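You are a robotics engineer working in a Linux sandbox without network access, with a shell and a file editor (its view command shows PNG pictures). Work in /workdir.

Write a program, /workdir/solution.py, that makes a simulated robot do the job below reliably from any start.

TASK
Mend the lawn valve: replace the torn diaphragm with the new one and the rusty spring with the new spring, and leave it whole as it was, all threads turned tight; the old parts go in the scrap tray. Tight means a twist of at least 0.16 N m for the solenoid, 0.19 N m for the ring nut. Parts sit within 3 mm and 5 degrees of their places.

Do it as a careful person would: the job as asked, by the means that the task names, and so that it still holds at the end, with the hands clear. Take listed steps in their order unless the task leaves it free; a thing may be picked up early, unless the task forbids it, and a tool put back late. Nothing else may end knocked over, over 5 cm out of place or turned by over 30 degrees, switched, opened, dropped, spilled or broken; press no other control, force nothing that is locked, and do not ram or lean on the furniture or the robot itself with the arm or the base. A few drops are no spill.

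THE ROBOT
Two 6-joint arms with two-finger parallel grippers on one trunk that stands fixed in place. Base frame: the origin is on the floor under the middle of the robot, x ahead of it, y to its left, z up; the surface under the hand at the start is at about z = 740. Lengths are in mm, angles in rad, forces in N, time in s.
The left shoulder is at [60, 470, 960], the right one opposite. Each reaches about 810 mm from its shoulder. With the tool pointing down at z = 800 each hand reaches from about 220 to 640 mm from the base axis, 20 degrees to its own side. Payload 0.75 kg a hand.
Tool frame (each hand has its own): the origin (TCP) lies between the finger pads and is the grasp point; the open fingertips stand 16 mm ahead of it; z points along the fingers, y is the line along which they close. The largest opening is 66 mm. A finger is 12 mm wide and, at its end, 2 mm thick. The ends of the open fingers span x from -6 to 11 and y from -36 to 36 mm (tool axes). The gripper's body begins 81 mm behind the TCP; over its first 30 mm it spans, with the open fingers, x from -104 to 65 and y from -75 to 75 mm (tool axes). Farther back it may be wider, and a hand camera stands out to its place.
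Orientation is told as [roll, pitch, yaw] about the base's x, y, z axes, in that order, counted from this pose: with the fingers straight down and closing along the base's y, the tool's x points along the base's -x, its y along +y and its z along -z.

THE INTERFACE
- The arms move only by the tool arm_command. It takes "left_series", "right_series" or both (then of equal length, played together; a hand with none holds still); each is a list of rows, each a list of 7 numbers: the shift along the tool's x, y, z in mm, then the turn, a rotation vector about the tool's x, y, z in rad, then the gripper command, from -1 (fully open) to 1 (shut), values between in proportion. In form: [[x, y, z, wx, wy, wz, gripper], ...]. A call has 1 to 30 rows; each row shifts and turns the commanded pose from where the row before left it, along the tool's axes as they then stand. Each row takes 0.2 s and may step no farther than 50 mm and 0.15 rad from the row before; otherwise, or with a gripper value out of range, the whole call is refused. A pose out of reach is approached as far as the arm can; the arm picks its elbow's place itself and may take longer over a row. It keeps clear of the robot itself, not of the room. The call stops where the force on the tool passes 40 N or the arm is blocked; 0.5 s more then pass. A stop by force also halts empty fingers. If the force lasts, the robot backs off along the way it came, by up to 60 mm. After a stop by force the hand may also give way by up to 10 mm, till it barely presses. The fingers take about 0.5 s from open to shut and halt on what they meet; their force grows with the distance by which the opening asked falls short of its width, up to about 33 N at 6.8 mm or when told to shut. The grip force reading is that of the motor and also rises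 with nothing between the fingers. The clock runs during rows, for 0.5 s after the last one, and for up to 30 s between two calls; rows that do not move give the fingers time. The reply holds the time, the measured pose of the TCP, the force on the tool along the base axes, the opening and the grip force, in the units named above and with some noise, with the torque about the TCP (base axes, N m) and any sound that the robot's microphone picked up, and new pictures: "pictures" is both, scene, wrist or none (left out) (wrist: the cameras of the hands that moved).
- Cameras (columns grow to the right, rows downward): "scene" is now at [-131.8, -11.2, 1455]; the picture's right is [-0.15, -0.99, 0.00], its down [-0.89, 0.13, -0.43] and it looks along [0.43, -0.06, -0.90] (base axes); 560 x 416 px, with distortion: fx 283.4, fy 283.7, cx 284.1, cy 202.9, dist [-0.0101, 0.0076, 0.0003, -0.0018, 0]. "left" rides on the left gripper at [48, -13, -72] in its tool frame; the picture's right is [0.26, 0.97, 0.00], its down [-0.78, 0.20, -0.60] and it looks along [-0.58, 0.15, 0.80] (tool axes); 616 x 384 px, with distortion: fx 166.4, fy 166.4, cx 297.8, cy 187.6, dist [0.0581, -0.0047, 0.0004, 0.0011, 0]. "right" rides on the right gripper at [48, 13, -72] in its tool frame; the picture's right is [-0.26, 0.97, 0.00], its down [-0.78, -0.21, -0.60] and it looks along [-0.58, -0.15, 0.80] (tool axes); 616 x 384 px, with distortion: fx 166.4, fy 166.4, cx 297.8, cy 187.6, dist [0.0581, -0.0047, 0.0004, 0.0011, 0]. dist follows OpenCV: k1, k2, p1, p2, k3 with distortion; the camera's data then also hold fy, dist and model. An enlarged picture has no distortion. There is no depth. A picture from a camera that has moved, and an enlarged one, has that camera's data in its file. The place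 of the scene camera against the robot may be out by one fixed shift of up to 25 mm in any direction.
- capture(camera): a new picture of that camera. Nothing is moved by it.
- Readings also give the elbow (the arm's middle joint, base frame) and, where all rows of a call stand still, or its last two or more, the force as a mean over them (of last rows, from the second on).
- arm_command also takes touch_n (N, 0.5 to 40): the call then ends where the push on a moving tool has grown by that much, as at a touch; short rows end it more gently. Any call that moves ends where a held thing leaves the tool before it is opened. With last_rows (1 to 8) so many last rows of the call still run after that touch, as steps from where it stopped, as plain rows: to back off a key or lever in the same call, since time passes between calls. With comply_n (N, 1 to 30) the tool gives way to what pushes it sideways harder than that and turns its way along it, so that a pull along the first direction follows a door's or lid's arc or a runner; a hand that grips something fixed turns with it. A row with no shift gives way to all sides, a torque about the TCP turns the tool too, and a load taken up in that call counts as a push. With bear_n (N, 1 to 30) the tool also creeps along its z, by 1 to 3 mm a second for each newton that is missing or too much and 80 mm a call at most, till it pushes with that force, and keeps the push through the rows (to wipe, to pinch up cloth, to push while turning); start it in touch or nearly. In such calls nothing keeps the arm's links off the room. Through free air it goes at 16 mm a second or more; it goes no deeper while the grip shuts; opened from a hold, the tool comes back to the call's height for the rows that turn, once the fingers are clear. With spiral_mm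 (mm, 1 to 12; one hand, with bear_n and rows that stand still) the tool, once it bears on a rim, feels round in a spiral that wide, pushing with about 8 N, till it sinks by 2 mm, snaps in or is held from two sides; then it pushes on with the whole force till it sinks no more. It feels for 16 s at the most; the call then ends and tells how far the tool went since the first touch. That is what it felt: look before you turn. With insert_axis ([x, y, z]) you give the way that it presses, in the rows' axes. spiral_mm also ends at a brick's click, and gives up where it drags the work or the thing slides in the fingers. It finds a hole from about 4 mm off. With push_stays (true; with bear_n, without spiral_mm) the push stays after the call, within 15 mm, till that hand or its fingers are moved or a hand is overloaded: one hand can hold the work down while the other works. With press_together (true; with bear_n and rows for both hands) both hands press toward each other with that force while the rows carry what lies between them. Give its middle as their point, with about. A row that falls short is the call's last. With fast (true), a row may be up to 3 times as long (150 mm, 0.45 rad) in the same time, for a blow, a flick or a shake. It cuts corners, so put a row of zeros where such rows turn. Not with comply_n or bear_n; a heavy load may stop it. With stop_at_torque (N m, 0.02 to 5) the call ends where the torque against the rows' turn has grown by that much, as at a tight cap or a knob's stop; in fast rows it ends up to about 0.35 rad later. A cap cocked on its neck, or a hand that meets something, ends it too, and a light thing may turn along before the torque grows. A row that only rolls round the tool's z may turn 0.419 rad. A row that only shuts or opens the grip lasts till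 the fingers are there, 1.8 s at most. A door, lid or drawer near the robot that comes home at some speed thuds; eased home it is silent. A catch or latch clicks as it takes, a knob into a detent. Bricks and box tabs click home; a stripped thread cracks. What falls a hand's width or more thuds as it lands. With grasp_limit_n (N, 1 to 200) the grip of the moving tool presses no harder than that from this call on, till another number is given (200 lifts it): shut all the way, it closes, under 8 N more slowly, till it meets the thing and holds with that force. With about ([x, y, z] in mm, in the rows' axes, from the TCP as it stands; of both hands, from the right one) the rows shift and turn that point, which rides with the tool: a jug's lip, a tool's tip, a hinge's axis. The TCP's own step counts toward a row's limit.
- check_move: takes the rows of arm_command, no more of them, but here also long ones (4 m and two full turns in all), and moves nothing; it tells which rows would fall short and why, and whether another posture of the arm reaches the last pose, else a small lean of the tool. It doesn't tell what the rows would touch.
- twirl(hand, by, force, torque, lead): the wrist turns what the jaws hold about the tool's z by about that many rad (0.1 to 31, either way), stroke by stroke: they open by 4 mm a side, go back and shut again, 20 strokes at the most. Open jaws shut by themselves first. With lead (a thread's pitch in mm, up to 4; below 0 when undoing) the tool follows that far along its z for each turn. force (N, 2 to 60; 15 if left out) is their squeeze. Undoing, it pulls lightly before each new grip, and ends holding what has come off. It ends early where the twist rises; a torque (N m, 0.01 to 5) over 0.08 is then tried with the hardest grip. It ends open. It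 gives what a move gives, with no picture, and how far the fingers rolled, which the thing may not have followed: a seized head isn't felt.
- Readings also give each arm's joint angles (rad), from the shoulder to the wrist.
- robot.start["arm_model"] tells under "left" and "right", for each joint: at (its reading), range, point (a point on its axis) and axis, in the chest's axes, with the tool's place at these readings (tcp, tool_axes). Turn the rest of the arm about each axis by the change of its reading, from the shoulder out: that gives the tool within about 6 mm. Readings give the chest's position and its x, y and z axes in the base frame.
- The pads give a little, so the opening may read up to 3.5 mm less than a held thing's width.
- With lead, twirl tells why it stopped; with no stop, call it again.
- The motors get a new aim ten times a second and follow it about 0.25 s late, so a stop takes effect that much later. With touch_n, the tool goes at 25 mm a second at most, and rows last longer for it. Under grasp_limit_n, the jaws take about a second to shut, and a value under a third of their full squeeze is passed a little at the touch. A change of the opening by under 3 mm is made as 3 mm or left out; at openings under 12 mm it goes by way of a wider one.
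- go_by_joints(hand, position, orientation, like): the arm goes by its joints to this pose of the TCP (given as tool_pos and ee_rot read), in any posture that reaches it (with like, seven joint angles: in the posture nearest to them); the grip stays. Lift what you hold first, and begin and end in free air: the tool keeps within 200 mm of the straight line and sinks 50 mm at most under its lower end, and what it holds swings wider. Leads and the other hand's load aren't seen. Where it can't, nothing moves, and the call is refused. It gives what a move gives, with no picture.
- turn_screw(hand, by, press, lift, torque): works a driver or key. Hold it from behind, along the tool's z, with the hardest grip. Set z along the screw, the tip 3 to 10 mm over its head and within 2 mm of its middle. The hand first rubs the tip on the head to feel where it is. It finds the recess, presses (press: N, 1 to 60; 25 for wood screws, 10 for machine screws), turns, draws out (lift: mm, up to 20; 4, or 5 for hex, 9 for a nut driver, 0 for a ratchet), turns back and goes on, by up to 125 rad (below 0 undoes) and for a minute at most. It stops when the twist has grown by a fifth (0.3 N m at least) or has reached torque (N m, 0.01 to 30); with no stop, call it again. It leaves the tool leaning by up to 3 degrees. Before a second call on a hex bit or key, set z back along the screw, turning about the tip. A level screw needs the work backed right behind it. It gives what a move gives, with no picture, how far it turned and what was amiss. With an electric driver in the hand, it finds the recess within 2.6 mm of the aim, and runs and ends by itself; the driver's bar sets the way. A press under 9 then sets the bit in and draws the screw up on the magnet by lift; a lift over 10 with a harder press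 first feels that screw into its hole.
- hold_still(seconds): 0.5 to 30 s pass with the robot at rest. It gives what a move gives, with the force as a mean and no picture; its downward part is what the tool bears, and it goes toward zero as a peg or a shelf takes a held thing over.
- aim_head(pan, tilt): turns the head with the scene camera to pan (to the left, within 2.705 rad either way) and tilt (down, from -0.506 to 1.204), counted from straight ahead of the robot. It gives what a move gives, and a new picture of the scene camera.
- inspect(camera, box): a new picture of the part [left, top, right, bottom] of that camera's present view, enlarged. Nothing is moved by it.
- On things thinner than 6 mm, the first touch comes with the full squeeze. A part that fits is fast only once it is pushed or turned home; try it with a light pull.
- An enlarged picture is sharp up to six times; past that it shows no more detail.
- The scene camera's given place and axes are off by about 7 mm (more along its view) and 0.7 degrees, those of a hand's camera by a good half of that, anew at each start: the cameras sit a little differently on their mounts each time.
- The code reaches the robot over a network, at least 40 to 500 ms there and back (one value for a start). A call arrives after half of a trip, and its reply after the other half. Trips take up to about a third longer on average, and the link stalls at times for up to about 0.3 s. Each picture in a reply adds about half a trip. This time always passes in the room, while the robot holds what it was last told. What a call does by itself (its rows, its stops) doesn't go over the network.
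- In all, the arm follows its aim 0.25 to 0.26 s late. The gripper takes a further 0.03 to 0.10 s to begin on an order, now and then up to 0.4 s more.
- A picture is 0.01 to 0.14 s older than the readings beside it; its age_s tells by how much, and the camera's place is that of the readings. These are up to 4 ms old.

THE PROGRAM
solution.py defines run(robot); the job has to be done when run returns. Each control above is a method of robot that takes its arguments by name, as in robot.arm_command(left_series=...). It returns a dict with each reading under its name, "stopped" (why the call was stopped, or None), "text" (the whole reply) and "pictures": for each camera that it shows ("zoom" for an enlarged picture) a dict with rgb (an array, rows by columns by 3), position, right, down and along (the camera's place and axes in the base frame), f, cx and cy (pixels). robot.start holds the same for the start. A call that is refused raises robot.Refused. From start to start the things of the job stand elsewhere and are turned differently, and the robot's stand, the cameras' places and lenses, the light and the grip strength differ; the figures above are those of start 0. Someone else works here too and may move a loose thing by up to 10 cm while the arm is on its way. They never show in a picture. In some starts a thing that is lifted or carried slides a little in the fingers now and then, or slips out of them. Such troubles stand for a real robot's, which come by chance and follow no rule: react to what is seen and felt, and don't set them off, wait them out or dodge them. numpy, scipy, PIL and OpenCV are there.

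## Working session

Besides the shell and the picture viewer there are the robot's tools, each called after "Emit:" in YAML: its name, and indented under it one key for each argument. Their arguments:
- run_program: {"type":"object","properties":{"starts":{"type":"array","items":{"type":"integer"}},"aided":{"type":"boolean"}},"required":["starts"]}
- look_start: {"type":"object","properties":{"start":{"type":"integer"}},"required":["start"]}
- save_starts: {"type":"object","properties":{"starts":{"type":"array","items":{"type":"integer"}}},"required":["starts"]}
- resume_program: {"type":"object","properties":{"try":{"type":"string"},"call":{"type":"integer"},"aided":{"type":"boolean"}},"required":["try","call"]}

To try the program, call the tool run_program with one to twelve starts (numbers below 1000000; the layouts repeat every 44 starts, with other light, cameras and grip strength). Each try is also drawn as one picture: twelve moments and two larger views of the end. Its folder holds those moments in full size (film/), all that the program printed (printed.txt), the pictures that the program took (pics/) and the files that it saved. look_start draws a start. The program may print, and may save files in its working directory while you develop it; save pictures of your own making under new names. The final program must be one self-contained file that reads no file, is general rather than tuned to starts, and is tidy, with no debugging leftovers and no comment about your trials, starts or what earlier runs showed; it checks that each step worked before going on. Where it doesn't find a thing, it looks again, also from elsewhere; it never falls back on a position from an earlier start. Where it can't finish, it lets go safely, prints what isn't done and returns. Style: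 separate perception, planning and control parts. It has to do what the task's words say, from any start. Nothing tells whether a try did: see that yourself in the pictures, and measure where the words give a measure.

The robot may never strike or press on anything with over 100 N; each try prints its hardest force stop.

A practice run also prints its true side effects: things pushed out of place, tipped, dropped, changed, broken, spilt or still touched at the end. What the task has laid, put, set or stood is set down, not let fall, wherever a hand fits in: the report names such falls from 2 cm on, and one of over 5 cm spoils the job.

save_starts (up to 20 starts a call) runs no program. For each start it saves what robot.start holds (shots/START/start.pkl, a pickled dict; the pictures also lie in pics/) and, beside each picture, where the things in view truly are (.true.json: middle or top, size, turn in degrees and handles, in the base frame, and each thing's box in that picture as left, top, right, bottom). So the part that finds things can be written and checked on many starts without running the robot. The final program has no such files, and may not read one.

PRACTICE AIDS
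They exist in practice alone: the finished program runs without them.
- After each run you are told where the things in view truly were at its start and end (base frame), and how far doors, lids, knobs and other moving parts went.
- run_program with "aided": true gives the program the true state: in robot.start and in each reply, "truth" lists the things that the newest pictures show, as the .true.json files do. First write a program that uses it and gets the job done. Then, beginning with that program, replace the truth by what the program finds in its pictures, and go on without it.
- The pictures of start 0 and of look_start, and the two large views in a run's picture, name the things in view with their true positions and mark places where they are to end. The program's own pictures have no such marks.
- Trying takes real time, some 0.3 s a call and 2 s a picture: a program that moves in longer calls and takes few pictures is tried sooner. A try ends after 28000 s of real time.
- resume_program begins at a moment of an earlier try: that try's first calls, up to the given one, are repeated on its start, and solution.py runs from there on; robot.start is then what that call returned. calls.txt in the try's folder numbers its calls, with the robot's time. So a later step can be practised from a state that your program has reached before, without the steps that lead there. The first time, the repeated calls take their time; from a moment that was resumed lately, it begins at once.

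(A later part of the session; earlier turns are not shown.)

Emit:
run_program:
  starts: [54,51,52,58,59,62,63,64,65,66,69,72]
  aided: true

```text
start 54: the program ran to its end; ended at 651 s after 582 calls; force stops 0; side effects: none; picture: runs/044_start54/film.png
truly, at the start (base frame, mm): lawn valve body middle [407.0, -16.0, 775.0], turned -86.0 degrees; new diaphragm middle [480.0, 249.0, 750.0], turned -92.0 degrees; new spring middle [489.0, 392.0, 751.0], turned 33.0 degrees; valve bonnet middle [407.0, -16.0, 823.0], turned -86.0 degrees; solenoid middle [407.0, -16.0, 856.0], turned -86.0 degrees; ring nut middle [407.0, -16.0, 810.0], turned -86.0 degrees; scrap top [294.0, -274.0, 744.0], turned -110.0 degrees; diffuser middle [260.0, -100.0, 752.0], turned -79.0 degrees; scrap tray middle [294.0, -274.0, 754.0], turned -110.0 degrees; valve spares board middle [379.0, 421.0, 744.0], turned -107.0 degrees; diffuser middle [460.0, -420.0, 752.0], turned -4.0 degrees; leaflet middle [690.0, 24.0, 873.0], turned -91.0 degrees
truly, at the end (base frame, mm): lawn valve body middle [407.0, -16.0, 775.0], turned -86.0 degrees; valve bonnet middle [407.0, -16.0, 823.0], turned -86.0 degrees; solenoid middle [407.0, -16.0, 856.0], turned -85.0 degrees; ring nut middle [407.0, -16.0, 810.0], turned 30.0 degrees; torn diaphragm middle [296.0, -248.0, 754.0], turned -73.0 degrees; rusty spring middle [273.0, -306.0, 755.0], turned -59.0 degrees; scrap top [295.0, -279.0, 744.0], turned -110.0 degrees; valve spares board middle [379.0, 421.0, 744.0], turned -107.0 degrees; diffuser middle [460.0, -420.0, 752.0], turned -4.0 degrees; scrap tray middle [295.0, -279.0, 754.0], turned -110.0 degrees; carbon mini cartridge middle [580.0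, -460.0, 783.0], turned 10.0 degrees; diffuser middle [260.0, -100.0, 752.0], turned -79.0 degrees
not done []

start 51: the program ran to its end; ended at 831 s after 543 calls; force stops 0; side effects: none; picture: runs/044_start51/film.png
truly, at the start (base frame, mm): lawn valve body middle [362.0, 227.0, 775.0], turned -157.0 degrees; new diaphragm middle [367.0, 380.0, 758.0], turned -90.0 degrees; new spring middle [382.0, 471.0, 760.0], turned -21.0 degrees; valve bonnet middle [362.0, 227.0, 823.0], turned -157.0 degrees; solenoid middle [362.0, 227.0, 856.0], turned -157.0 degrees; ring nut middle [362.0, 227.0, 810.0], turned -157.0 degrees; scrap top [286.0, -185.0, 744.0], turned -76.0 degrees; diffuser middle [260.0, 0.0, 752.0], turned -79.0 degrees; scrap tray middle [286.0, -185.0, 754.0], turned -76.0 degrees; valve spares board middle [328.0, 456.0, 744.0], turned -79.0 degrees; diffuser middle [460.0, -320.0, 752.0], turned -4.0 degrees
truly, at the end (base frame, mm): lawn valve body middle [362.0, 227.0, 775.0], turned -157.0 degrees; valve bonnet middle [362.0, 227.0, 823.0], turned -157.0 degrees; solenoid middle [362.0, 227.0, 856.0], turned -157.0 degrees; ring nut middle [362.0, 227.0, 810.0], turned -38.0 degrees; torn diaphragm middle [266.0, -154.0, 754.0], turned -153.0 degrees; rusty spring middle [291.0, -214.0, 755.0], turned -169.0 degrees; scrap top [288.0, -182.0, 744.0], turned -76.0 degrees; valve spares board middle [327.0, 456.0, 744.0], turned -79.0 degrees; diffuser middle [460.0, -320.0, 752.0], turned -4.0 degrees; carbon mini cartridge middle [580.0, -360.0, 783.0], turned 10.0 degrees; scrap tray middle [288.0, -182.0, 754.0], turned -76.0 degrees
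not done []

start 52: the program ran to its end; ended at 640 s after 518 calls; force stops 0; side effects: none; picture: runs/044_start52/film.png
truly, at the start (base frame, mm): lawn valve body middle [299.0, 20.0, 775.0], turned -93.0 degrees; new diaphragm middle [242.0, 335.0, 758.0], turned -1.0 degrees; new spring middle [437.0, 305.0, 751.0], turned 49.0 degrees; valve bonnet middle [299.0, 20.0, 823.0], turned -93.0 degrees; solenoid middle [299.0, 20.0, 856.0], turned -93.0 degrees; ring nut middle [299.0, 20.0, 810.0], turned -93.0 degrees; scrap top [354.0, -303.0, 744.0], turned -58.0 degrees; diffuser middle [260.0, -150.0, 752.0], turned -79.0 degrees; scrap tray middle [354.0, -303.0, 754.0], turned -58.0 degrees; valve spares board middle [303.0, 347.0, 744.0], turned -99.0 degrees
truly, at the end (base frame, mm): lawn valve body middle [299.0, 20.0, 775.0], turned -93.0 degrees; new diaphragm middle [299.0, 20.0, 809.0], turned 164.0 degrees; valve bonnet middle [299.0, 20.0, 823.0], turned -94.0 degrees; solenoid middle [299.0, 20.0, 856.0], turned -94.0 degrees; ring nut middle [299.0, 20.0, 810.0], turned 30.0 degrees; torn diaphragm middle [350.0, -274.0, 754.0], turned 112.0 degrees; rusty spring middle [352.0, -308.0, 755.0], turned 140.0 degrees; scrap top [359.0, -301.0, 744.0], turned -58.0 degrees; valve spares board middle [303.0, 347.0, 744.0], turned -99.0 degrees; diffuser middle [460.0, -470.0, 752.0], turned -4.0 degrees; scrap tray middle [359.0, -301.0, 754.0], turned -58.0 degrees; carbon mini cartridge middle [580.0, -510.0, 783.0], turned 10.0 degrees; diffuser middle [260.0, -150.0, 752.0], turned -79.0 degrees
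not done []

start 58: the program ran to its end; ended at 595 s after 523 calls; force stops 0; side effects: none; picture: runs/044_start58/film.png
truly, at the start (base frame, mm): lawn valve body middle [344.0, 134.0, 775.0], turned -9.0 degrees; new diaphragm middle [258.0, 281.0, 750.0], turned -57.0 degrees; new spring middle [438.0, 275.0, 751.0], turned -64.0 degrees; valve bonnet middle [344.0, 134.0, 823.0], turned -9.0 degrees; solenoid middle [344.0, 134.0, 856.0], turned -9.0 degrees; ring nut middle [344.0, 134.0, 810.0], turned -9.0 degrees; scrap top [377.0, -255.0, 744.0], turned -66.0 degrees; diffuser middle [210.0, -100.0, 752.0], turned -79.0 degrees; scrap tray middle [377.0, -255.0, 754.0], turned -66.0 degrees; leaflet middle [630.0, 50.0, 873.0], turned -101.0 degrees; valve spares board middle [338.0, 418.0, 744.0], turned -113.0 degrees; diffuser middle [410.0, -420.0, 752.0], turned -4.0 degrees
truly, at the end (base frame, mm): lawn valve body middle [344.0, 134.0, 775.0], turned -9.0 degrees; new diaphragm middle [344.0, 133.0, 809.0], turned -98.0 degrees; new spring middle [344.0, 134.0, 815.0], turned -138.0 degrees; valve bonnet middle [344.0, 134.0, 823.0], turned -10.0 degrees; solenoid middle [344.0, 134.0, 856.0], turned -10.0 degrees; ring nut middle [344.0, 134.0, 810.0], turned 96.0 degrees; torn diaphragm middle [359.0, -226.0, 754.0], turned 13.0 degrees; rusty spring middle [388.0, -289.0, 755.0], turned -5.0 degrees; scrap top [381.0, -252.0, 744.0], turned -67.0 degrees; valve spares board middle [338.0, 418.0, 744.0], turned -113.0 degrees; diffuser middle [410.0, -420.0, 752.0], turned -4.0 degrees; carbon mini cartridge middle [530.0, -460.0, 783.0], turned 10.0 degrees; scrap tray middle [381.0, -252.0, 754.0],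 turned -67.0 degrees; diffuser middle [210.0, -100.0, 752.0], turned -79.0 degrees
not done []

start 59: the program ran to its end; ended at 651 s after 616 calls; force stops 0; side effects: none; picture: runs/044_start59/film.png
truly, at the start (base frame, mm): lawn valve body middle [403.0, 5.0, 775.0], turned -129.0 degrees; new diaphragm middle [358.0, 161.0, 755.0], turned -121.0 degrees; new spring middle [352.0, 227.0, 760.0], turned 11.0 degrees; valve bonnet middle [403.0, 5.0, 823.0], turned -129.0 degrees; solenoid middle [403.0, 5.0, 856.0], turned -129.0 degrees; ring nut middle [403.0, 5.0, 810.0], turned -129.0 degrees; scrap top [347.0, -398.0, 744.0], turned -84.0 degrees; diffuser middle [260.0, -200.0, 752.0], turned -79.0 degrees; scrap tray middle [347.0, -398.0, 754.0], turned -84.0 degrees; valve spares board middle [329.0, 272.0, 744.0], turned -108.0 degrees; leaflet middle [685.0, -56.0, 873.0], turned -89.0 degrees; diffuser middle [460.0, -520.0, 752.0], turned -4.0 degrees; carbon mini cartridge middle [580.0, -560.0, 783.0], turned 10.0 degrees
truly, at the end (base frame, mm): lawn valve body middle [392.0, 19.0, 775.0], turned -129.0 degrees; new diaphragm middle [393.0, 19.0, 809.0], turned -146.0 degrees; new spring middle [393.0, 19.0, 815.0], turned 0.0 degrees; valve bonnet middle [392.0, 19.0, 823.0], turned -131.0 degrees; solenoid middle [392.0, 19.0, 856.0], turned -131.0 degrees; ring nut middle [392.0, 19.0, 810.0], turned -11.0 degrees; torn diaphragm middle [334.0, -368.0, 754.0], turned 137.0 degrees; rusty spring middle [344.0, -432.0, 755.0], turned 120.0 degrees; scrap top [348.0, -398.0, 744.0], turned -84.0 degrees; scrap tray middle [348.0, -398.0, 754.0], turned -84.0 degrees; diffuser middle [460.0, -520.0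, 752.0], turned -4.0 degrees; valve spares board middle [329.0, 272.0, 744.0], turned -108.0 degrees; diffuser middle [260.0, -200.0, 752.0], turned -79.0 degrees; carbon mini cartridge middle [580.0, -560.0, 783.0], turned 10.0 degrees
not done []

start 62: the program ran to its end; ended at 723 s after 616 calls; force stops 0; side effects: none; picture: runs/044_start62/film.png
truly, at the start (base frame, mm): lawn valve body middle [488.0, 102.0, 775.0], turned -81.0 degrees; new diaphragm middle [241.0, 330.0, 755.0], turned -96.0 degrees; new spring middle [505.0, 338.0, 751.0], turned -38.0 degrees; valve bonnet middle [488.0, 102.0, 823.0], turned -81.0 degrees; solenoid middle [488.0, 102.0, 856.0], turned -81.0 degrees; ring nut middle [488.0, 102.0, 810.0], turned -81.0 degrees; scrap top [387.0, -218.0, 744.0], turned -52.0 degrees; diffuser middle [260.0, -50.0, 752.0], turned -79.0 degrees; scrap tray middle [387.0, -218.0, 754.0], turned -52.0 degrees; valve spares board middle [351.0, 365.0, 744.0], turned -122.0 degrees; diffuser middle [460.0, -370.0, 752.0], turned -4.0 degrees; leaflet middle [713.0, 93.0, 873.0], turned -96.0 degrees; carbon mini cartridge middle [580.0, -410.0, 783.0], turned 10.0 degrees
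truly, at the end (base frame, mm): lawn valve body middle [488.0, 103.0, 775.0], turned -81.0 degrees; new diaphragm middle [488.0, 103.0, 809.0], turned 103.0 degrees; valve bonnet middle [488.0, 103.0, 823.0], turned -90.0 degrees; solenoid middle [488.0, 103.0, 856.0], turned -90.0 degrees; ring nut middle [488.0, 103.0, 810.0], turned 13.0 degrees; torn diaphragm middle [383.0, -187.0, 754.0], turned -115.0 degrees; rusty spring middle [390.0, -220.0, 755.0], turned -173.0 degrees; scrap top [393.0, -214.0, 744.0], turned -52.0 degrees; valve spares board middle [351.0, 365.0, 744.0], turned -122.0 degrees; diffuser middle [460.0, -370.0, 752.0], turned -4.0 degrees; carbon mini cartridge middle [580.0, -410.0, 783.0], turned 10.0 degrees; scrap tray middle [393.0, -214.0, 754.0], turned -52.0 degrees
not done []

start 63: the program ran to its end; ended at 642 s after 587 calls; force stops 0; side effects: none; picture: runs/044_start63/film.png
truly, at the start (base frame, mm): lawn valve body middle [382.0, 22.0, 775.0], turned -61.0 degrees; new diaphragm middle [437.0, 318.0, 750.0], turned 82.0 degrees; new spring middle [254.0, 238.0, 760.0], turned -151.0 degrees; valve bonnet middle [382.0, 22.0, 823.0], turned -61.0 degrees; solenoid middle [382.0, 22.0, 856.0], turned -61.0 degrees; ring nut middle [382.0, 22.0, 810.0], turned -61.0 degrees; scrap top [367.0, -333.0, 744.0], turned -68.0 degrees; valve spares board middle [291.0, 304.0, 744.0], turned -98.0 degrees; diffuser middle [210.0, -150.0, 752.0], turned -79.0 degrees; scrap tray middle [367.0, -333.0, 754.0], turned -68.0 degrees; leaflet middle [645.0, -27.0, 873.0], turned -89.0 degrees; diffuser middle [410.0, -470.0, 752.0], turned -4.0 degrees; carbon mini cartridge middle [530.0, -510.0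, 783.0], turned 10.0 degrees
truly, at the end (base frame, mm): lawn valve body middle [382.0, 23.0, 775.0], turned -61.0 degrees; new spring middle [382.0, 22.0, 815.0], turned -48.0 degrees; valve bonnet middle [382.0, 23.0, 823.0], turned -61.0 degrees; solenoid middle [382.0, 23.0, 856.0], turned -61.0 degrees; ring nut middle [382.0, 23.0, 810.0], turned 57.0 degrees; torn diaphragm middle [364.0, -303.0, 754.0], turned -143.0 degrees; rusty spring middle [360.0, -339.0, 755.0], turned -164.0 degrees; scrap top [367.0, -333.0, 744.0], turned -68.0 degrees; diffuser middle [410.0, -470.0, 752.0], turned -4.0 degrees; scrap tray middle [367.0, -333.0, 754.0], turned -68.0 degrees; valve spares board middle [291.0, 304.0, 744.0], turned -98.0 degrees; carbon mini cartridge middle [530.0, -510.0, 783.0], turned 10.0 degrees; diffuser middle [210.0, -150.0, 752.0], turned -79.0 degrees
not done []

start 64: the program ran to its end; ended at 716 s after 547 calls; force stops 0; side effects: none; picture: runs/044_start64/film.png
truly, at the start (base frame, mm): lawn valve body middle [375.0, 76.0, 775.0], turned -54.0 degrees; new diaphragm middle [288.0, 427.0, 758.0], turned -143.0 degrees; new spring middle [379.0, 388.0, 751.0], turned 33.0 degrees; valve bonnet middle [375.0, 76.0, 823.0], turned -54.0 degrees; solenoid middle [375.0, 76.0, 856.0], turned -54.0 degrees; ring nut middle [375.0, 76.0, 810.0], turned -54.0 degrees; scrap top [354.0, -220.0, 744.0], turned -56.0 degrees; diffuser middle [210.0, -50.0, 752.0], turned -79.0 degrees; scrap tray middle [354.0, -220.0, 754.0], turned -56.0 degrees; valve spares board middle [242.0, 395.0, 744.0], turned -82.0 degrees; leaflet middle [643.0, 107.0, 873.0], turned -79.0 degrees; orange lead middle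 [722.0, 462.0, 752.0]; diffuser middle [410.0, -370.0, 752.0], turned -4.0 degrees; orange plug middle [704.0, 563.0, 755.0], turned -139.0 degrees; orange plug middle [740.0, 563.0, 755.0], turned -56.0 degrees; green lead middle [790.0, 463.0, 752.0]
truly, at the end (base frame, mm): lawn valve body middle [375.0, 76.0, 775.0], turned -54.0 degrees; new diaphragm middle [375.0, 76.0, 809.0], turned -99.0 degrees; valve bonnet middle [375.0, 76.0, 823.0], turned -53.0 degrees; solenoid middle [375.0, 76.0, 856.0], turned -53.0 degrees; ring nut middle [375.0, 76.0, 810.0], turned 51.0 degrees; torn diaphragm middle [325.0, -197.0, 754.0], turned -176.0 degrees; rusty spring middle [368.0, -246.0, 755.0], turned 176.0 degrees; scrap top [358.0, -221.0, 744.0], turned -56.0 degrees; valve spares board middle [242.0, 394.0, 744.0], turned -82.0 degrees; diffuser middle [410.0, -370.0, 752.0], turned -4.0 degrees; carbon mini cartridge middle [530.0, -410.0, 783.0], turned 10.0 degrees; scrap tray middle [358.0, -221.0, 754.0], turned -56.0 degrees
not done []

start 65: the program ran to its end; ended at 1313 s after 1332 calls; force stops 0; side effects: none; picture: runs/044_start65/film.png
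truly, at the start (base frame, mm): lawn valve body middle [482.0, 200.0, 775.0], turned -72.0 degrees; new diaphragm middle [445.0, 387.0, 758.0], turned -66.0 degrees; new spring middle [531.0, 444.0, 760.0], turned -28.0 degrees; valve bonnet middle [482.0, 200.0, 823.0], turned -72.0 degrees; solenoid middle [482.0, 200.0, 856.0], turned -72.0 degrees; ring nut middle [482.0, 200.0, 810.0], turned -72.0 degrees; scrap top [423.0, -154.0, 744.0], turned -58.0 degrees; diffuser middle [360.0, 0.0, 752.0], turned -79.0 degrees; scrap tray middle [423.0, -154.0, 754.0], turned -58.0 degrees; valve spares board middle [505.0, 462.0, 744.0], turned -96.0 degrees; diffuser middle [560.0, -320.0, 752.0], turned -4.0 degrees
truly, at the end (base frame, mm): lawn valve body middle [480.0, 201.0, 775.0], turned -72.0 degrees; new diaphragm middle [480.0, 201.0, 809.0], turned -37.0 degrees; new spring middle [480.0, 201.0, 815.0], turned -17.0 degrees; valve bonnet middle [480.0, 202.0, 823.0], turned -28.0 degrees; solenoid middle [480.0, 202.0, 856.0], turned -28.0 degrees; ring nut middle [480.0, 201.0, 810.0], turned 139.0 degrees; torn diaphragm middle [389.0, 78.0, 750.0], turned -127.0 degrees; rusty spring middle [436.0, -183.0, 755.0], turned -144.0 degrees; scrap top [424.0, -153.0, 744.0], turned -58.0 degrees; valve spares board middle [505.0, 462.0, 744.0], turned -96.0 degrees; diffuser middle [560.0, -320.0, 752.0], turned -4.0 degrees; scrap tray middle [424.0, -153.0, 754.0], turned -58.0 degrees; carbon mini cartridge middle [692.0, -360.0, 783.0], turned 3.0 degrees
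Trying again: the right arm was stopped: it fell short.
Trying again: the right arm was stopped: it fell short.
Trying again: the torn diaphragm is nowhere to be seen.
not done ['scrap the torn diaphragm (the torn diaphragm is nowhere to be seen)']

start 66: the program ran to its end; ended at 740 s after 711 calls; force stops 0; side effects: none; picture: runs/044_start66/film.png
truly, at the start (base frame, mm): lawn valve body middle [418.0, 20.0, 775.0], turned -105.0 degrees; new diaphragm middle [301.0, 282.0, 750.0], turned 56.0 degrees; new spring middle [474.0, 300.0, 760.0], turned 100.0 degrees; valve bonnet middle [418.0, 20.0, 823.0], turned -105.0 degrees; solenoid middle [418.0, 20.0, 856.0], turned -105.0 degrees; ring nut middle [418.0, 20.0, 810.0], turned -105.0 degrees; scrap top [471.0, -256.0, 744.0], turned -117.0 degrees; diffuser middle [310.0, -150.0, 752.0], turned -79.0 degrees; scrap tray middle [471.0, -256.0, 754.0], turned -117.0 degrees; valve spares board middle [449.0, 295.0, 744.0], turned -85.0 degrees
truly, at the end (base frame, mm): lawn valve body middle [418.0, 20.0, 775.0], turned -105.0 degrees; new diaphragm middle [418.0, 21.0, 809.0], turned 75.0 degrees; valve bonnet middle [418.0, 20.0, 823.0], turned -72.0 degrees; solenoid middle [418.0, 20.0, 856.0], turned -72.0 degrees; ring nut middle [418.0, 20.0, 810.0], turned 58.0 degrees; torn diaphragm middle [483.0, -221.0, 754.0], turned 118.0 degrees; rusty spring middle [453.0, -276.0, 755.0], turned 170.0 degrees; scrap top [476.0, -254.0, 744.0], turned -117.0 degrees; diffuser middle [510.0, -470.0, 752.0], turned -4.0 degrees; valve spares board middle [449.0, 295.0, 744.0], turned -85.0 degrees; scrap tray middle [476.0, -254.0, 754.0], turned -117.0 degrees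; carbon mini cartridge middle [630.0, -510.0, 783.0], turned 10.0 degrees; diffuser middle [310.0, -150.0, 752.0], turned -79.0 degrees
Trying again: the solenoid is not where it belongs.
Trying again: the valve is not where it was.
not done []

start 69: the program ran to its end; ended at 679 s after 582 calls; force stops 0; side effects: none; picture: runs/044_start69/film.png
truly, at the start (base frame, mm): lawn valve body middle [424.0, 84.0, 775.0], turned -143.0 degrees; new diaphragm middle [435.0, 243.0, 750.0], turned -5.0 degrees; new spring middle [285.0, 248.0, 751.0], turned 56.0 degrees; valve bonnet middle [424.0, 84.0, 823.0], turned -143.0 degrees; solenoid middle [424.0, 84.0, 856.0], turned -143.0 degrees; ring nut middle [424.0, 84.0, 810.0], turned -143.0 degrees; scrap top [430.0, -255.0, 744.0], turned -70.0 degrees; diffuser middle [260.0, -100.0, 752.0], turned -79.0 degrees; valve spares board middle [349.0, 423.0, 744.0], turned -102.0 degrees; scrap tray middle [430.0, -255.0, 754.0], turned -70.0 degrees; leaflet middle [725.0, 72.0, 873.0], turned -89.0 degrees; diffuser middle [460.0, -420.0, 752.0], turned -4.0 degrees
truly, at the end (base frame, mm): lawn valve body middle [424.0, 84.0, 775.0], turned -143.0 degrees; new diaphragm middle [424.0, 83.0, 809.0], turned -24.0 degrees; new spring middle [424.0, 82.0, 815.0], turned 17.0 degrees; valve bonnet middle [424.0, 84.0, 823.0], turned -144.0 degrees; solenoid middle [424.0, 84.0, 856.0], turned -144.0 degrees; ring nut middle [424.0, 84.0, 810.0], turned -31.0 degrees; torn diaphragm middle [413.0, -229.0, 754.0], turned 145.0 degrees; rusty spring middle [438.0, -288.0, 755.0], turned 139.0 degrees; scrap top [433.0, -253.0, 744.0], turned -70.0 degrees; valve spares board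 middle [349.0, 423.0, 744.0], turned -102.0 degrees; diffuser middle [460.0, -420.0, 752.0], turned -4.0 degrees; carbon mini cartridge middle [580.0, -460.0, 783.0], turned 10.0 degrees; scrap tray middle [433.0, -253.0, 754.0], turned -70.0 degrees; diffuser middle [260.0, -100.0, 752.0], turned -79.0 degrees
not done []

start 72: the program ran to its end; ended at 664 s after 535 calls; force stops 0; side effects: none; picture: runs/044_start72/film.png
truly, at the start (base frame, mm): lawn valve body middle [349.0, 121.0, 775.0], turned -109.0 degrees; new diaphragm middle [377.0, 309.0, 754.0], turned -41.0 degrees; new spring middle [448.0, 404.0, 751.0], turned 2.0 degrees; valve bonnet middle [349.0, 121.0, 823.0], turned -109.0 degrees; solenoid middle [349.0, 121.0, 856.0], turned -109.0 degrees; ring nut middle [349.0, 121.0, 810.0], turned -109.0 degrees; scrap top [275.0, -276.0, 744.0], turned -88.0 degrees; diffuser middle [210.0, -100.0, 752.0], turned -79.0 degrees; valve spares board middle [269.0, 358.0, 744.0], turned -56.0 degrees; scrap tray middle [275.0, -276.0, 754.0], turned -88.0 degrees; orange lead middle [722.0, 412.0, 752.0]; orange plug middle [704.0, 513.0, 755.0], turned -139.0 degrees; leaflet middle [655.0, 51.0, 873.0], turned -100.0 degrees; orange plug middle [740.0, 513.0, 755.0], turned -56.0 degrees
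truly, at the end (base frame, mm): lawn valve body middle [349.0, 121.0, 775.0], turned -109.0 degrees; new diaphragm middle [349.0, 121.0, 809.0], turned -20.0 degrees; new spring middle [348.0, 121.0, 815.0], turned -15.0 degrees; valve bonnet middle [349.0, 121.0, 823.0], turned -111.0 degrees; solenoid middle [349.0, 121.0, 856.0], turned -111.0 degrees; ring nut middle [349.0, 121.0, 810.0], turned -5.0 degrees; torn diaphragm middle [263.0, -250.0, 754.0], turned -178.0 degrees; rusty spring middle [264.0, -320.0, 755.0], turned -172.0 degrees; scrap top [275.0, -276.0, 744.0], turned -88.0 degrees; diffuser middle [410.0, -420.0, 752.0], turned -4.0 degrees; valve spares board middle [269.0, 358.0, 744.0], turned -56.0 degrees; carbon mini cartridge middle [530.0, -460.0, 783.0], turned 10.0 degrees; scrap tray middle [275.0, -276.0, 754.0], turned -88.0 degrees
not done []
```

```bash
cd /workdir; grep -v plug runs/044_start65/log.txt | awk -F'[][ ]+' '$2>=130 && $2<=470' | cut -c1-230 | head -120
```

```text
[ 131  160]  plate [480.7 197.  742. ] d [-0.5 -0.2] yaw 106.5 share 0.91 97 T[482, 200, 775] y-72.0 t0
[ 133  161]  plate [481.7 197.5 742. ] d [1.  0.5] yaw 106.5 share 1.00 60 T[482, 200, 775] y-72.0 t0
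[ 146  173]  gripped left [482.9 197.6 829.9] tilt [0.  0.4] w 19.4 22.7 F [ 2.  -1.6  0.4] M [0.04, 0.11, 0.01] lag [  0 -18   5  -8   5  -1] q6 0.85
[ 151  177]  fit_held rusty spring pinch [ 2.7 -0.1 11.9] d [ 1.7 -0.1  1. ] lean 2.9 was 0.4 share 0.87 55 w 19.4 T[481, 198, 917] y-72.0 t0
[ 151  177] places rusty spring [[388, 76], [296, -56], [308, 48]]
[ 151  177] > set_down left  
[ 155  182]  fit_held rusty spring pinch [ 2.2  0.  12.5] d [-0.5  0.1  0.6] lean 4.2 was 2.9 share 0.98 55 w 19.4 T[396, 77, 791] y-134.0 t2
[ 167  193]  lowered short 5.0 in 10 calls, off [ 2.6 -2.5]
[ 167  193]   left [392.6  72.  763.4] tilt [1.  2.9] w 19.5 20.3 F [-1.   0.4  7.6] M [0.18, 0.1, 0.02] lag [  3 -11  13 -17  -5  -6] q6 0.06
[ 169  196] > pick rusty spring right
[ 172  200]  grasp right (array([389.2,  72.2, 766. ]), 'tilt', array([ 14.2, -14.2]), 'roll -0.2') cost 2.09 3 checks
[ 178  210]  fit_part rusty spring 2 [380.7  85.9 741. ] d [ -9.9  12.4 -12.5] tilt [ -7.2 103.6] share 0.55 128 T[392, 78, 751] y-133.0 t0
[ 178  210] > pick rusty spring right
[ 179  210]  grasp right (array([374.4,  85.5, 751.4]), 'tilt', array([  2.5, -35.9]), 'roll -1.0') cost 3.26 1 checks
[ 184  215]  fit_part rusty spring 2 [376.2  96.4 750.7] d [-4.5 10.4  9.8] tilt [0.1 0. ] share 0.61 122 T[392, 78, 751] y-133.0 t0
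[ 184  215] > pick rusty spring right
[ 185  215]  grasp right (array([375.3,  94.7, 763.3]), 'tilt', array([17.8, -9.4]), 'roll 0.0') cost 2.06 1 checks
[ 190  219]  fit_part rusty spring 2 [374.4  84.7 755.1] d [ -1.8 -11.6   4.4] tilt [-21.4 -88.8] share 0.63 128 T[392, 78, 751] y-133.0 t0
[ 190  219] > pick rusty spring right
[ 191  219]  grasp right (array([365.3,  84.6, 763.2]), 'tilt', array([ -1.3, -52.8]), 'roll -1.6') cost 4.87 1 checks
[ 196  224]  fit_part rusty spring 2 [367.2  91.1 756.8] d [-7.2  6.3  1.7] tilt [0.5 0.3] share 0.70 128 T[392, 78, 751] y-133.0 t0
[ 196  224] > pick rusty spring right
[ 197  224]  grasp right (array([366.7,  89.1, 769.3]), 'tilt', array([19.7, -5.3]), 'roll 0.2') cost 2.09 1 checks
[ 202  230]  fit_part rusty spring 2 [371.2  83.4 760.9] d [ 4.  -7.7  4.1] tilt [0.1 0.1] share 0.86 128 T[392, 78, 751] y-133.0 t0
[ 202  230] > pick rusty spring right
[ 203  230]  grasp right (array([371.1,  83.2, 773.6]), 'tilt', array([ 9.8, -6. ]), 'roll -0.0') cost 2.04 1 checks
[ 208  236]  fit_part rusty spring 2 [371.7  84.4 761.5] d [0.5 1.  0.6] tilt [-0.6 -0.5] share 0.87 128 T[392, 78, 751] y-133.0 t0
[ 223  250]  settle took 14
[ 224  251]  gripped right [372.1  86.8 779. ] tilt [11.1 -7.7] w 19.4 21.6 F [ 5.9 10.5  1.7] M [-0.13, 0.08, -0.01] lag [ -1 -19  33   2 -17   2] q6 -0.05
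[ 227  254]  fit_held rusty spring pinch [ 3.8  0.1 15.4] d [-2.1  0.1  0.3] lean -13.3 was -13.7 share 0.80 56 w 19.4 T[389, 74, 903] y-133.0 t5
[ 227  254] > find_tray
[ 227  254]  > lookouts 
[ 230  258] > set_down right  
[ 234  261]  fit_held rusty spring pinch [ 4.   0.4 16.1] d [0.3 0.3 0.7] lean -12.6 was -13.3 share 0.83 54 w 19.4 T[433, -184, 781] y-145.0 t1
[ 241  267]  lowered short 9.2 in 6 calls, off [2.9 2.8]
[ 241  267]   right [ 419.1 -178.   781.7] tilt [ 10.1 -10. ] w 19.4 21.8 F [0.8 0.4 6.9] M [-0.15, 0.17, -0.01] lag [ -6  13   2 -11   3   1] q6 0.17
[ 245  271]  lowered short 8.9 in 4 calls, off [3.4 3.7]
[ 245  271]   right [ 419.1 -177.7  781.4] tilt [ 11.1 -11.2] w 19.4 21.4 F [-1.1 -0.5  5. ] M [-0.08, 0.12, 0.01] lag [ -6  13   4 -11   1   1] q6 0.18
[ 247  273] > find_tray
[ 247  273]  > lookouts 
[ 252  277] fit_part rusty spring 1 [ 416.8 -180.4  751.2] d [-2.8 -3.8 -6.3] tilt [ 0.1 -0.3] share 0.80 64 T[436, -183, 755] y-144.0 t0
[ 252  277] === stash 5 at call 252
[ 252  277] #### step 5 scrap the torn diaphragm
[ 252  277] > take_out torn diaphragm
[ 255  283]  plate [480.9 197.  742. ] d [-0.9 -0.5] yaw 106.5 share 0.89 95 T[482, 200, 775] y-72.0 t0
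[ 257  284]  plate [482.  197.4 741.9] d [1.1 0.4] yaw 106.5 share 1.00 60 T[482, 200, 775] y-72.0 t0
[ 267  294]  gripped left [484.5 198.8 825.4] tilt [ 0.4 -0. ] w 11.4 10.8 F [-0.9  1.6 -0.4] M [-0.05, -0.08, -0.01] lag [  2 -19   5 -14  -2  -4] q6 0.85
[ 271  298]  fit_held torn diaphragm pinch [ 3.1  0.  12.8] d [0.3 0.  1.8] lean 4.6 was -0.1 share 0.63 89 w 11.4 T[481, 201, 916] y-70.0 t6
[ 271  298] places torn diaphragm [[388, 76], [296, -56], [308, 48]]
[ 271  298] > set_down left  
[ 275  302]  fit_held torn diaphragm pinch [ 2.7  0.2 13.3] d [-0.4  0.1  0.5] lean 4.5 was 4.6 share 0.99 86 w 11.4 T[395, 78, 788] y-127.0 t2
[ 288  313]  lowered short 1.1 in 12 calls, off [ 2.5 -2.2]
[ 288  313]   left [392.6  71.3 759.6] tilt [2.9 2.2] w 11.4 11.5 F [-5.6  7.9  4.6] M [0.05, 0.15, -0.07] lag [ -5  -7   1 -20  -6  -1] q6 0.09
[ 290  316] > pick torn diaphragm right
[ 293  320]  grasp right (array([389.1,  72.5, 765.5]), 'tilt', array([ 14.2, -14.2]), 'roll -0.2') cost 2.11 3 checks
[ 299  330]  fit_part torn diaphragm 2 [382.4  82.8 744. ] d [-8.   9.  -7.4] tilt [-0.5 15.1] share 0.28 250 T[389, 78, 750] y-127.0 t0
[ 299  330] > lookouts 
[ 305  339] fit_part torn diaphragm 1 [385.2  75.  746.6] d [ 1.2 -1.  -4.8] tilt [ 0.1 -0.1] share 0.83 132 T[389, 78, 750] y-127.0 t0
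[ 305  339] > pick torn diaphragm right
[ 307  343]  grasp right (array([384.5,  75.2, 765.7]), 'tilt', array([ 9.7, -6.4]), 'roll -0.0') cost 2.02 2 checks
[ 313  352]  fit_part torn diaphragm 2 [375.2  84.7 745.7] d [-9.5  9.3 -5.8] tilt [-10.4   8.3] share 0.37 254 T[389, 78, 750] y-127.0 t0
[ 313  352] > lookouts 
[ 319  361] fit_part torn diaphragm 1 [750.  242.3 760.3] d [20.   4.3  8.9] tilt [-15.9 -15.6] share 0.38 95 T[389, 78, 750] y-127.0 t0
[ 320  361] fit_part torn diaphragm 1 [749.  321.3 760.1] d [ 1.  -4.7  8.7] tilt [ 0.1 -0. ] share 0.37 124 T[389, 78, 750] y-127.0 t0
[ 321  361] fit_part torn diaphragm 1 [492.3 275.8 756.5] d [ -1.7 -10.2   5. ] tilt [ 13.1 -21.2] share 0.27 132 T[389, 78, 750] y-127.0 t0
[ 324  364] fit_part torn diaphragm 1 [772.2  92.4 747. ] d [14.2 -7.6 -4.4] tilt [-23.5  16.2] share 0.37 124 T[389, 78, 750] y-127.0 t0
[ 325  364] fit_part torn diaphragm 1 [441.9 754.6 748.9] d [-4.1 -3.4 -2.6] tilt [-8.4 -6.9] share 0.43 124 T[389, 78, 750] y-127.0 t0
[ 326  364] fit_part torn diaphragm 1 [752.6  40.  754.8] d [8.6 2.  3.4] tilt [14.4  9.3] share 0.41 124 T[389, 78, 750] y-127.0 t0
[ 329  368] fit_part torn diaphragm 1 [265.9 215.1 756.8] d [-6.1  5.1  5.4] tilt [-15.8  12.3] share 0.14 97 T[389, 78, 750] y-127.0 t0
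[ 330  368] fit_part torn diaphragm 1 [ 340.9 -739.2  751.8] d [-1.1  0.8  0.3] tilt [15.8 12.9] share 0.07 104 T[389, 78, 750] y-127.0 t0
[ 331  368] fit_part torn diaphragm 1 [ 541.3 -318.6  750.2] d [  5.3 -10.6  -1.2] tilt [2.1 5.9] share 0.47 124 T[389, 78, 750] y-127.0 t0
[ 337  377] fit_part torn diaphragm 1 [493.8 200.  760. ] d [7.8 2.  8.6] tilt [-0.  0.] share 0.24 127 T[389, 78, 750] y-127.0 t0
[ 338  377] fit_part torn diaphragm 1 [242.2 611.3 756.1] d [ 6.2 -2.7  4.6] tilt [-11.  -27.9] share 0.23 108 T[389, 78, 750] y-127.0 t0
[ 339  377] fit_part torn diaphragm 1 [241.8 462.2 756.7] d [ 5.8 -5.8  5.3] tilt [-11.9 -28.3] share 0.25 110 T[389, 78, 750] y-127.0 t0
[ 340  377] fit_part torn diaphragm 1 [241.5 551.5 757.3] d [ 5.5 -2.5  5.8] tilt [ -6.9 -28.3] share 0.25 110 T[389, 78, 750] y-127.0 t0
[ 341  377] fit_part torn diaphragm 1 [ 222.9 -273.6  743.2] d [-13.1   6.4  -8.3] tilt [ 6.6 17.1] share 0.36 45 T[389, 78, 750] y-127.0 t0
[ 342  377] fit_part torn diaphragm 1 [ 543.9 -321.2  756.1] d [ 5.9 -1.2  4.6] tilt [14.3 12.2] share 0.56 124 T[389, 78, 750] y-127.0 t0
[ 343  377] fit_part torn diaphragm 1 [ 365.9 -191.2  753.1] d [ 1.9 -3.2  1.7] tilt [ 1.5 19.1] share 0.34 124 T[389, 78, 750] y-127.0 t0
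[ 344  377] fit_part torn diaphragm 1 [ 241.  -332.4  756.6] d [ 5.  -0.4  5.2] tilt [ 10.6 -28.3] share 0.26 113 T[389, 78, 750] y-127.0 t0
[ 345  377] fit_part torn diaphragm 1 [542.2 725.8 757.4] d [8.2 9.8 5.9] tilt [-18.5 -12.1] share 0.25 125 T[389, 78, 750] y-127.0 t0
[ 349  383] fit_part torn diaphragm 1 [766.3  56.1 760.1] d [ 8.3 -7.9  8.7] tilt [ -6.6 -22.8] share 0.42 125 T[389, 78, 750] y-127.0 t0
[ 350  383] fit_part torn diaphragm 1 [256.5 501.9 754.1] d [2.5 3.9 2.6] tilt [-16.3 -11.2] share 0.17 124 T[389, 78, 750] y-127.0 t0
[ 351  383] fit_part torn diaphragm 1 [744.1 -66.1 753.6] d [ 8.1 -4.1  2.1] tilt [6.6 2.5] share 0.42 124 T[389, 78, 750] y-127.0 t0
[ 354  387] fit_part torn diaphragm 1 [242.1 634.6 755.6] d [-9.9  0.6  4.1] tilt [ 6.3 14.1] share 0.26 124 T[389, 78, 750] y-127.0 t0
[ 355  387] fit_part torn diaphragm 1 [496.  280.7 748.4] d [ 2.   0.7 -3. ] tilt [-5.9 29.6] share 0.31 124 T[389, 78, 750] y-127.0 t0
[ 356  387] fit_part torn diaphragm 1 [209.4 570.9 755.8] d [1.4 6.9 4.3] tilt [-0. -0.] share 0.15 124 T[389, 78, 750] y-127.0 t0
[ 359  391] fit_part torn diaphragm 1 [ 352.1 -430.4  756.3] d [  0.1 -10.4   4.9] tilt [17.5 -2.1] share 0.44 128 T[389, 78, 750] y-127.0 t0
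[ 360  391] fit_part torn diaphragm 1 [260.4 432.1 754.9] d [-3.6  6.1  3.5] tilt [-0.  0.] share 0.11 132 T[389, 78, 750] y-127.0 t0
[ 361  391] fit_part torn diaphragm 1 [252.2 146.9 752.5] d [-1.8 -1.1  1. ] tilt [0. 0.] share 0.13 132 T[389, 78, 750] y-127.0 t0
[ 365  398] fit_part torn diaphragm 1 [ 546.7 -329.   763. ] d [ 6.7  1.  11.5] tilt [-5.1  4. ] share 0.44 124 T[389, 78, 750] y-127.0 t0
[ 366  398] fit_part torn diaphragm 1 [347.9  -4.7 775.6] d [-10.1  11.3  24.2] tilt [0.2 0.1] share 0.49 132 T[389, 78, 750] y-127.0 t0
[ 367  398] fit_part torn diaphragm 1 [762.9 319.5 750.1] d [ 4.9 -2.5 -1.3] tilt [16.  16.9] share 0.47 124 T[389, 78, 750] y-127.0 t0
[ 370  401] fit_part torn diaphragm 1 [336.3 348.5 751.9] d [ -3.7 -11.5   0.4] tilt [0.2 0. ] share 0.59 124 T[389, 78, 750] y-127.0 t0
[ 371  401] fit_part torn diaphragm 1 [556.6 435.5 754. ] d [12.6  1.5  2.5] tilt [19.9 18.8] share 0.69 64 T[389, 78, 750] y-127.0 t0
[ 371  401] > pick torn diaphragm right
[ 372  401]  grasp left (array([555.6, 420.6, 772. ]), 'tilt', array([19.9, 18.8]), 'roll -0.7') cost 1.03 1 checks
[ 378  414]  fit_part torn diaphragm 2 [537.3 440.7 763.1] d [-12.6  14.1   2.6] tilt [  1.  -10.5] share 0.29 243 T[389, 78, 750] y-127.0 t0
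[ 378  414] > lookouts 
[ 383  420] fit_part torn diaphragm 1 [690.8 764.5 757.2] d [4.8 6.5 5.8] tilt [ 1.  16.4] share 0.20 124 T[389, 78, 750] y-127.0 t0
[ 384  420] fit_part torn diaphragm 1 [481.7 296.1 749.7] d [-8.3  2.1 -1.7] tilt [-0.  0.] share 0.25 106 T[389, 78, 750] y-127.0 t0
[ 385  420] fit_part torn diaphragm 1 [641.9 751.2 763.3] d [17.9 -6.8 11.9] tilt [-22.6  -4.7] share 0.20 124 T[389, 78, 750] y-127.0 t0
[ 388  423] fit_part torn diaphragm 1 [279.6 684.9 758.3] d [-2.4 10.9  6.8] tilt [-18.1  -5.2] share 0.24 124 T[389, 78, 750] y-127.0 t0
[ 389  423] fit_part torn diaphragm 1 [434.4 765.2 750. ] d [ 2.4  7.2 -1.4] tilt [-30.5  -0.1] share 0.35 92 T[389, 78, 750] y-127.0 t0
[ 390  423] fit_part torn diaphragm 1 [252.9 153.6 751. ] d [ -7.1 -10.4  -0.4] tilt [-0.  0.] share 0.22 124 T[389, 78, 750] y-127.0 t0
[ 393  427] fit_part torn diaphragm 1 [341.3  -2.7 756.2] d [-4.7 -8.7  4.7] tilt [15.4  7.9] share 0.46 124 T[389, 78, 750] y-127.0 t0
[ 394  427] fit_part torn diaphragm 1 [739.8 225.7 750.5] d [ 13.8 -10.3  -0.9] tilt [-18.2  -0.5] share 0.38 132 T[389, 78, 750] y-127.0 t0
[ 395  427] fit_part torn diaphragm 1 [749.8 312.9 752.3] d [15.8  0.9  0.8] tilt [-15.4  -7.1] share 0.36 132 T[389, 78, 750] y-127.0 t0
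[ 401  435] fit_part torn diaphragm 1 [475.4 183.8 745.3] d [ -6.6 -14.2  -6.2] tilt [-20.6  20.3] share 0.19 124 T[389, 78, 750] y-127.0 t0
[ 402  435] fit_part torn diaphragm 1 [242.1 614.8 756.2] d [6.1 0.8 4.7] tilt [  5.9 -28.1] share 0.23 115 T[389, 78, 750] y-127.0 t0
[ 403  435] fit_part torn diaphragm 1 [242.2 463.6 755.9] d [ 6.2 -4.4  4.5] tilt [ -2.1 -28.6] share 0.25 115 T[389, 78, 750] y-127.0 t0
[ 404  435] fit_part torn diaphragm 1 [241.6 551.5 757.2] d [ 5.6 -2.5  5.8] tilt [ -6.9 -28.3] share 0.25 110 T[389, 78, 750] y-127.0 t0
[ 405  435] fit_part torn diaphragm 1 [ 223.1 -273.7  743.3] d [-12.9   6.3  -8.2] tilt [ 6.  17.3] share 0.37 46 T[389, 78, 750] y-127.0 t0
[ 406  435] fit_part torn diaphragm 1 [ 543.9 -321.3  756. ] d [ 5.9 -1.3  4.6] tilt [14.2 12.3] share 0.55 124 T[389, 78, 750] y-127.0 t0
[ 407  435] fit_part torn diaphragm 1 [ 362.5 -190.5  748.2] d [-3.5 -0.5 -3.3] tilt [0.  0.1] share 0.26 132 T[389, 78, 750] y-127.0 t0
[ 408  435] fit_part torn diaphragm 1 [ 239.  -328.5  754. ] d [3.  5.5 2.6] tilt [0. 0.] share 0.23 105 T[389, 78, 750] y-127.0 t0
[ 409  435] fit_part torn diaphragm 1 [542.3 727.2 762.7] d [10.3  7.2 11.2] tilt [ 2.5 15.3] share 0.30 124 T[389, 78, 750] y-127.0 t0
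[ 413  441] fit_part torn diaphragm 1 [765.7  70.4 752.8] d [7.7 6.4 1.4] tilt [23.6 11.8] share 0.44 124 T[389, 78, 750] y-127.0 t0
[ 414  441] fit_part torn diaphragm 1 [266.5 494.4 759.2] d [12.5 -3.6  7.7] tilt [ 1.3 31.4] share 0.16 124 T[389, 78, 750] y-127.0 t0
[ 415  441] fit_part torn diaphragm 1 [744.3 -73.6 758. ] d [  8.3 -11.6   6.6] tilt [ 13.6 -20.6] share 0.36 124 T[389, 78, 750] y-127.0 t0
[ 418  445] fit_part torn diaphragm 1 [234.1 636.1 754.3] d [-17.9   0.1   2.9] tilt [-4.3 24.7] share 0.25 123 T[389, 78, 750] y-127.0 t0
```

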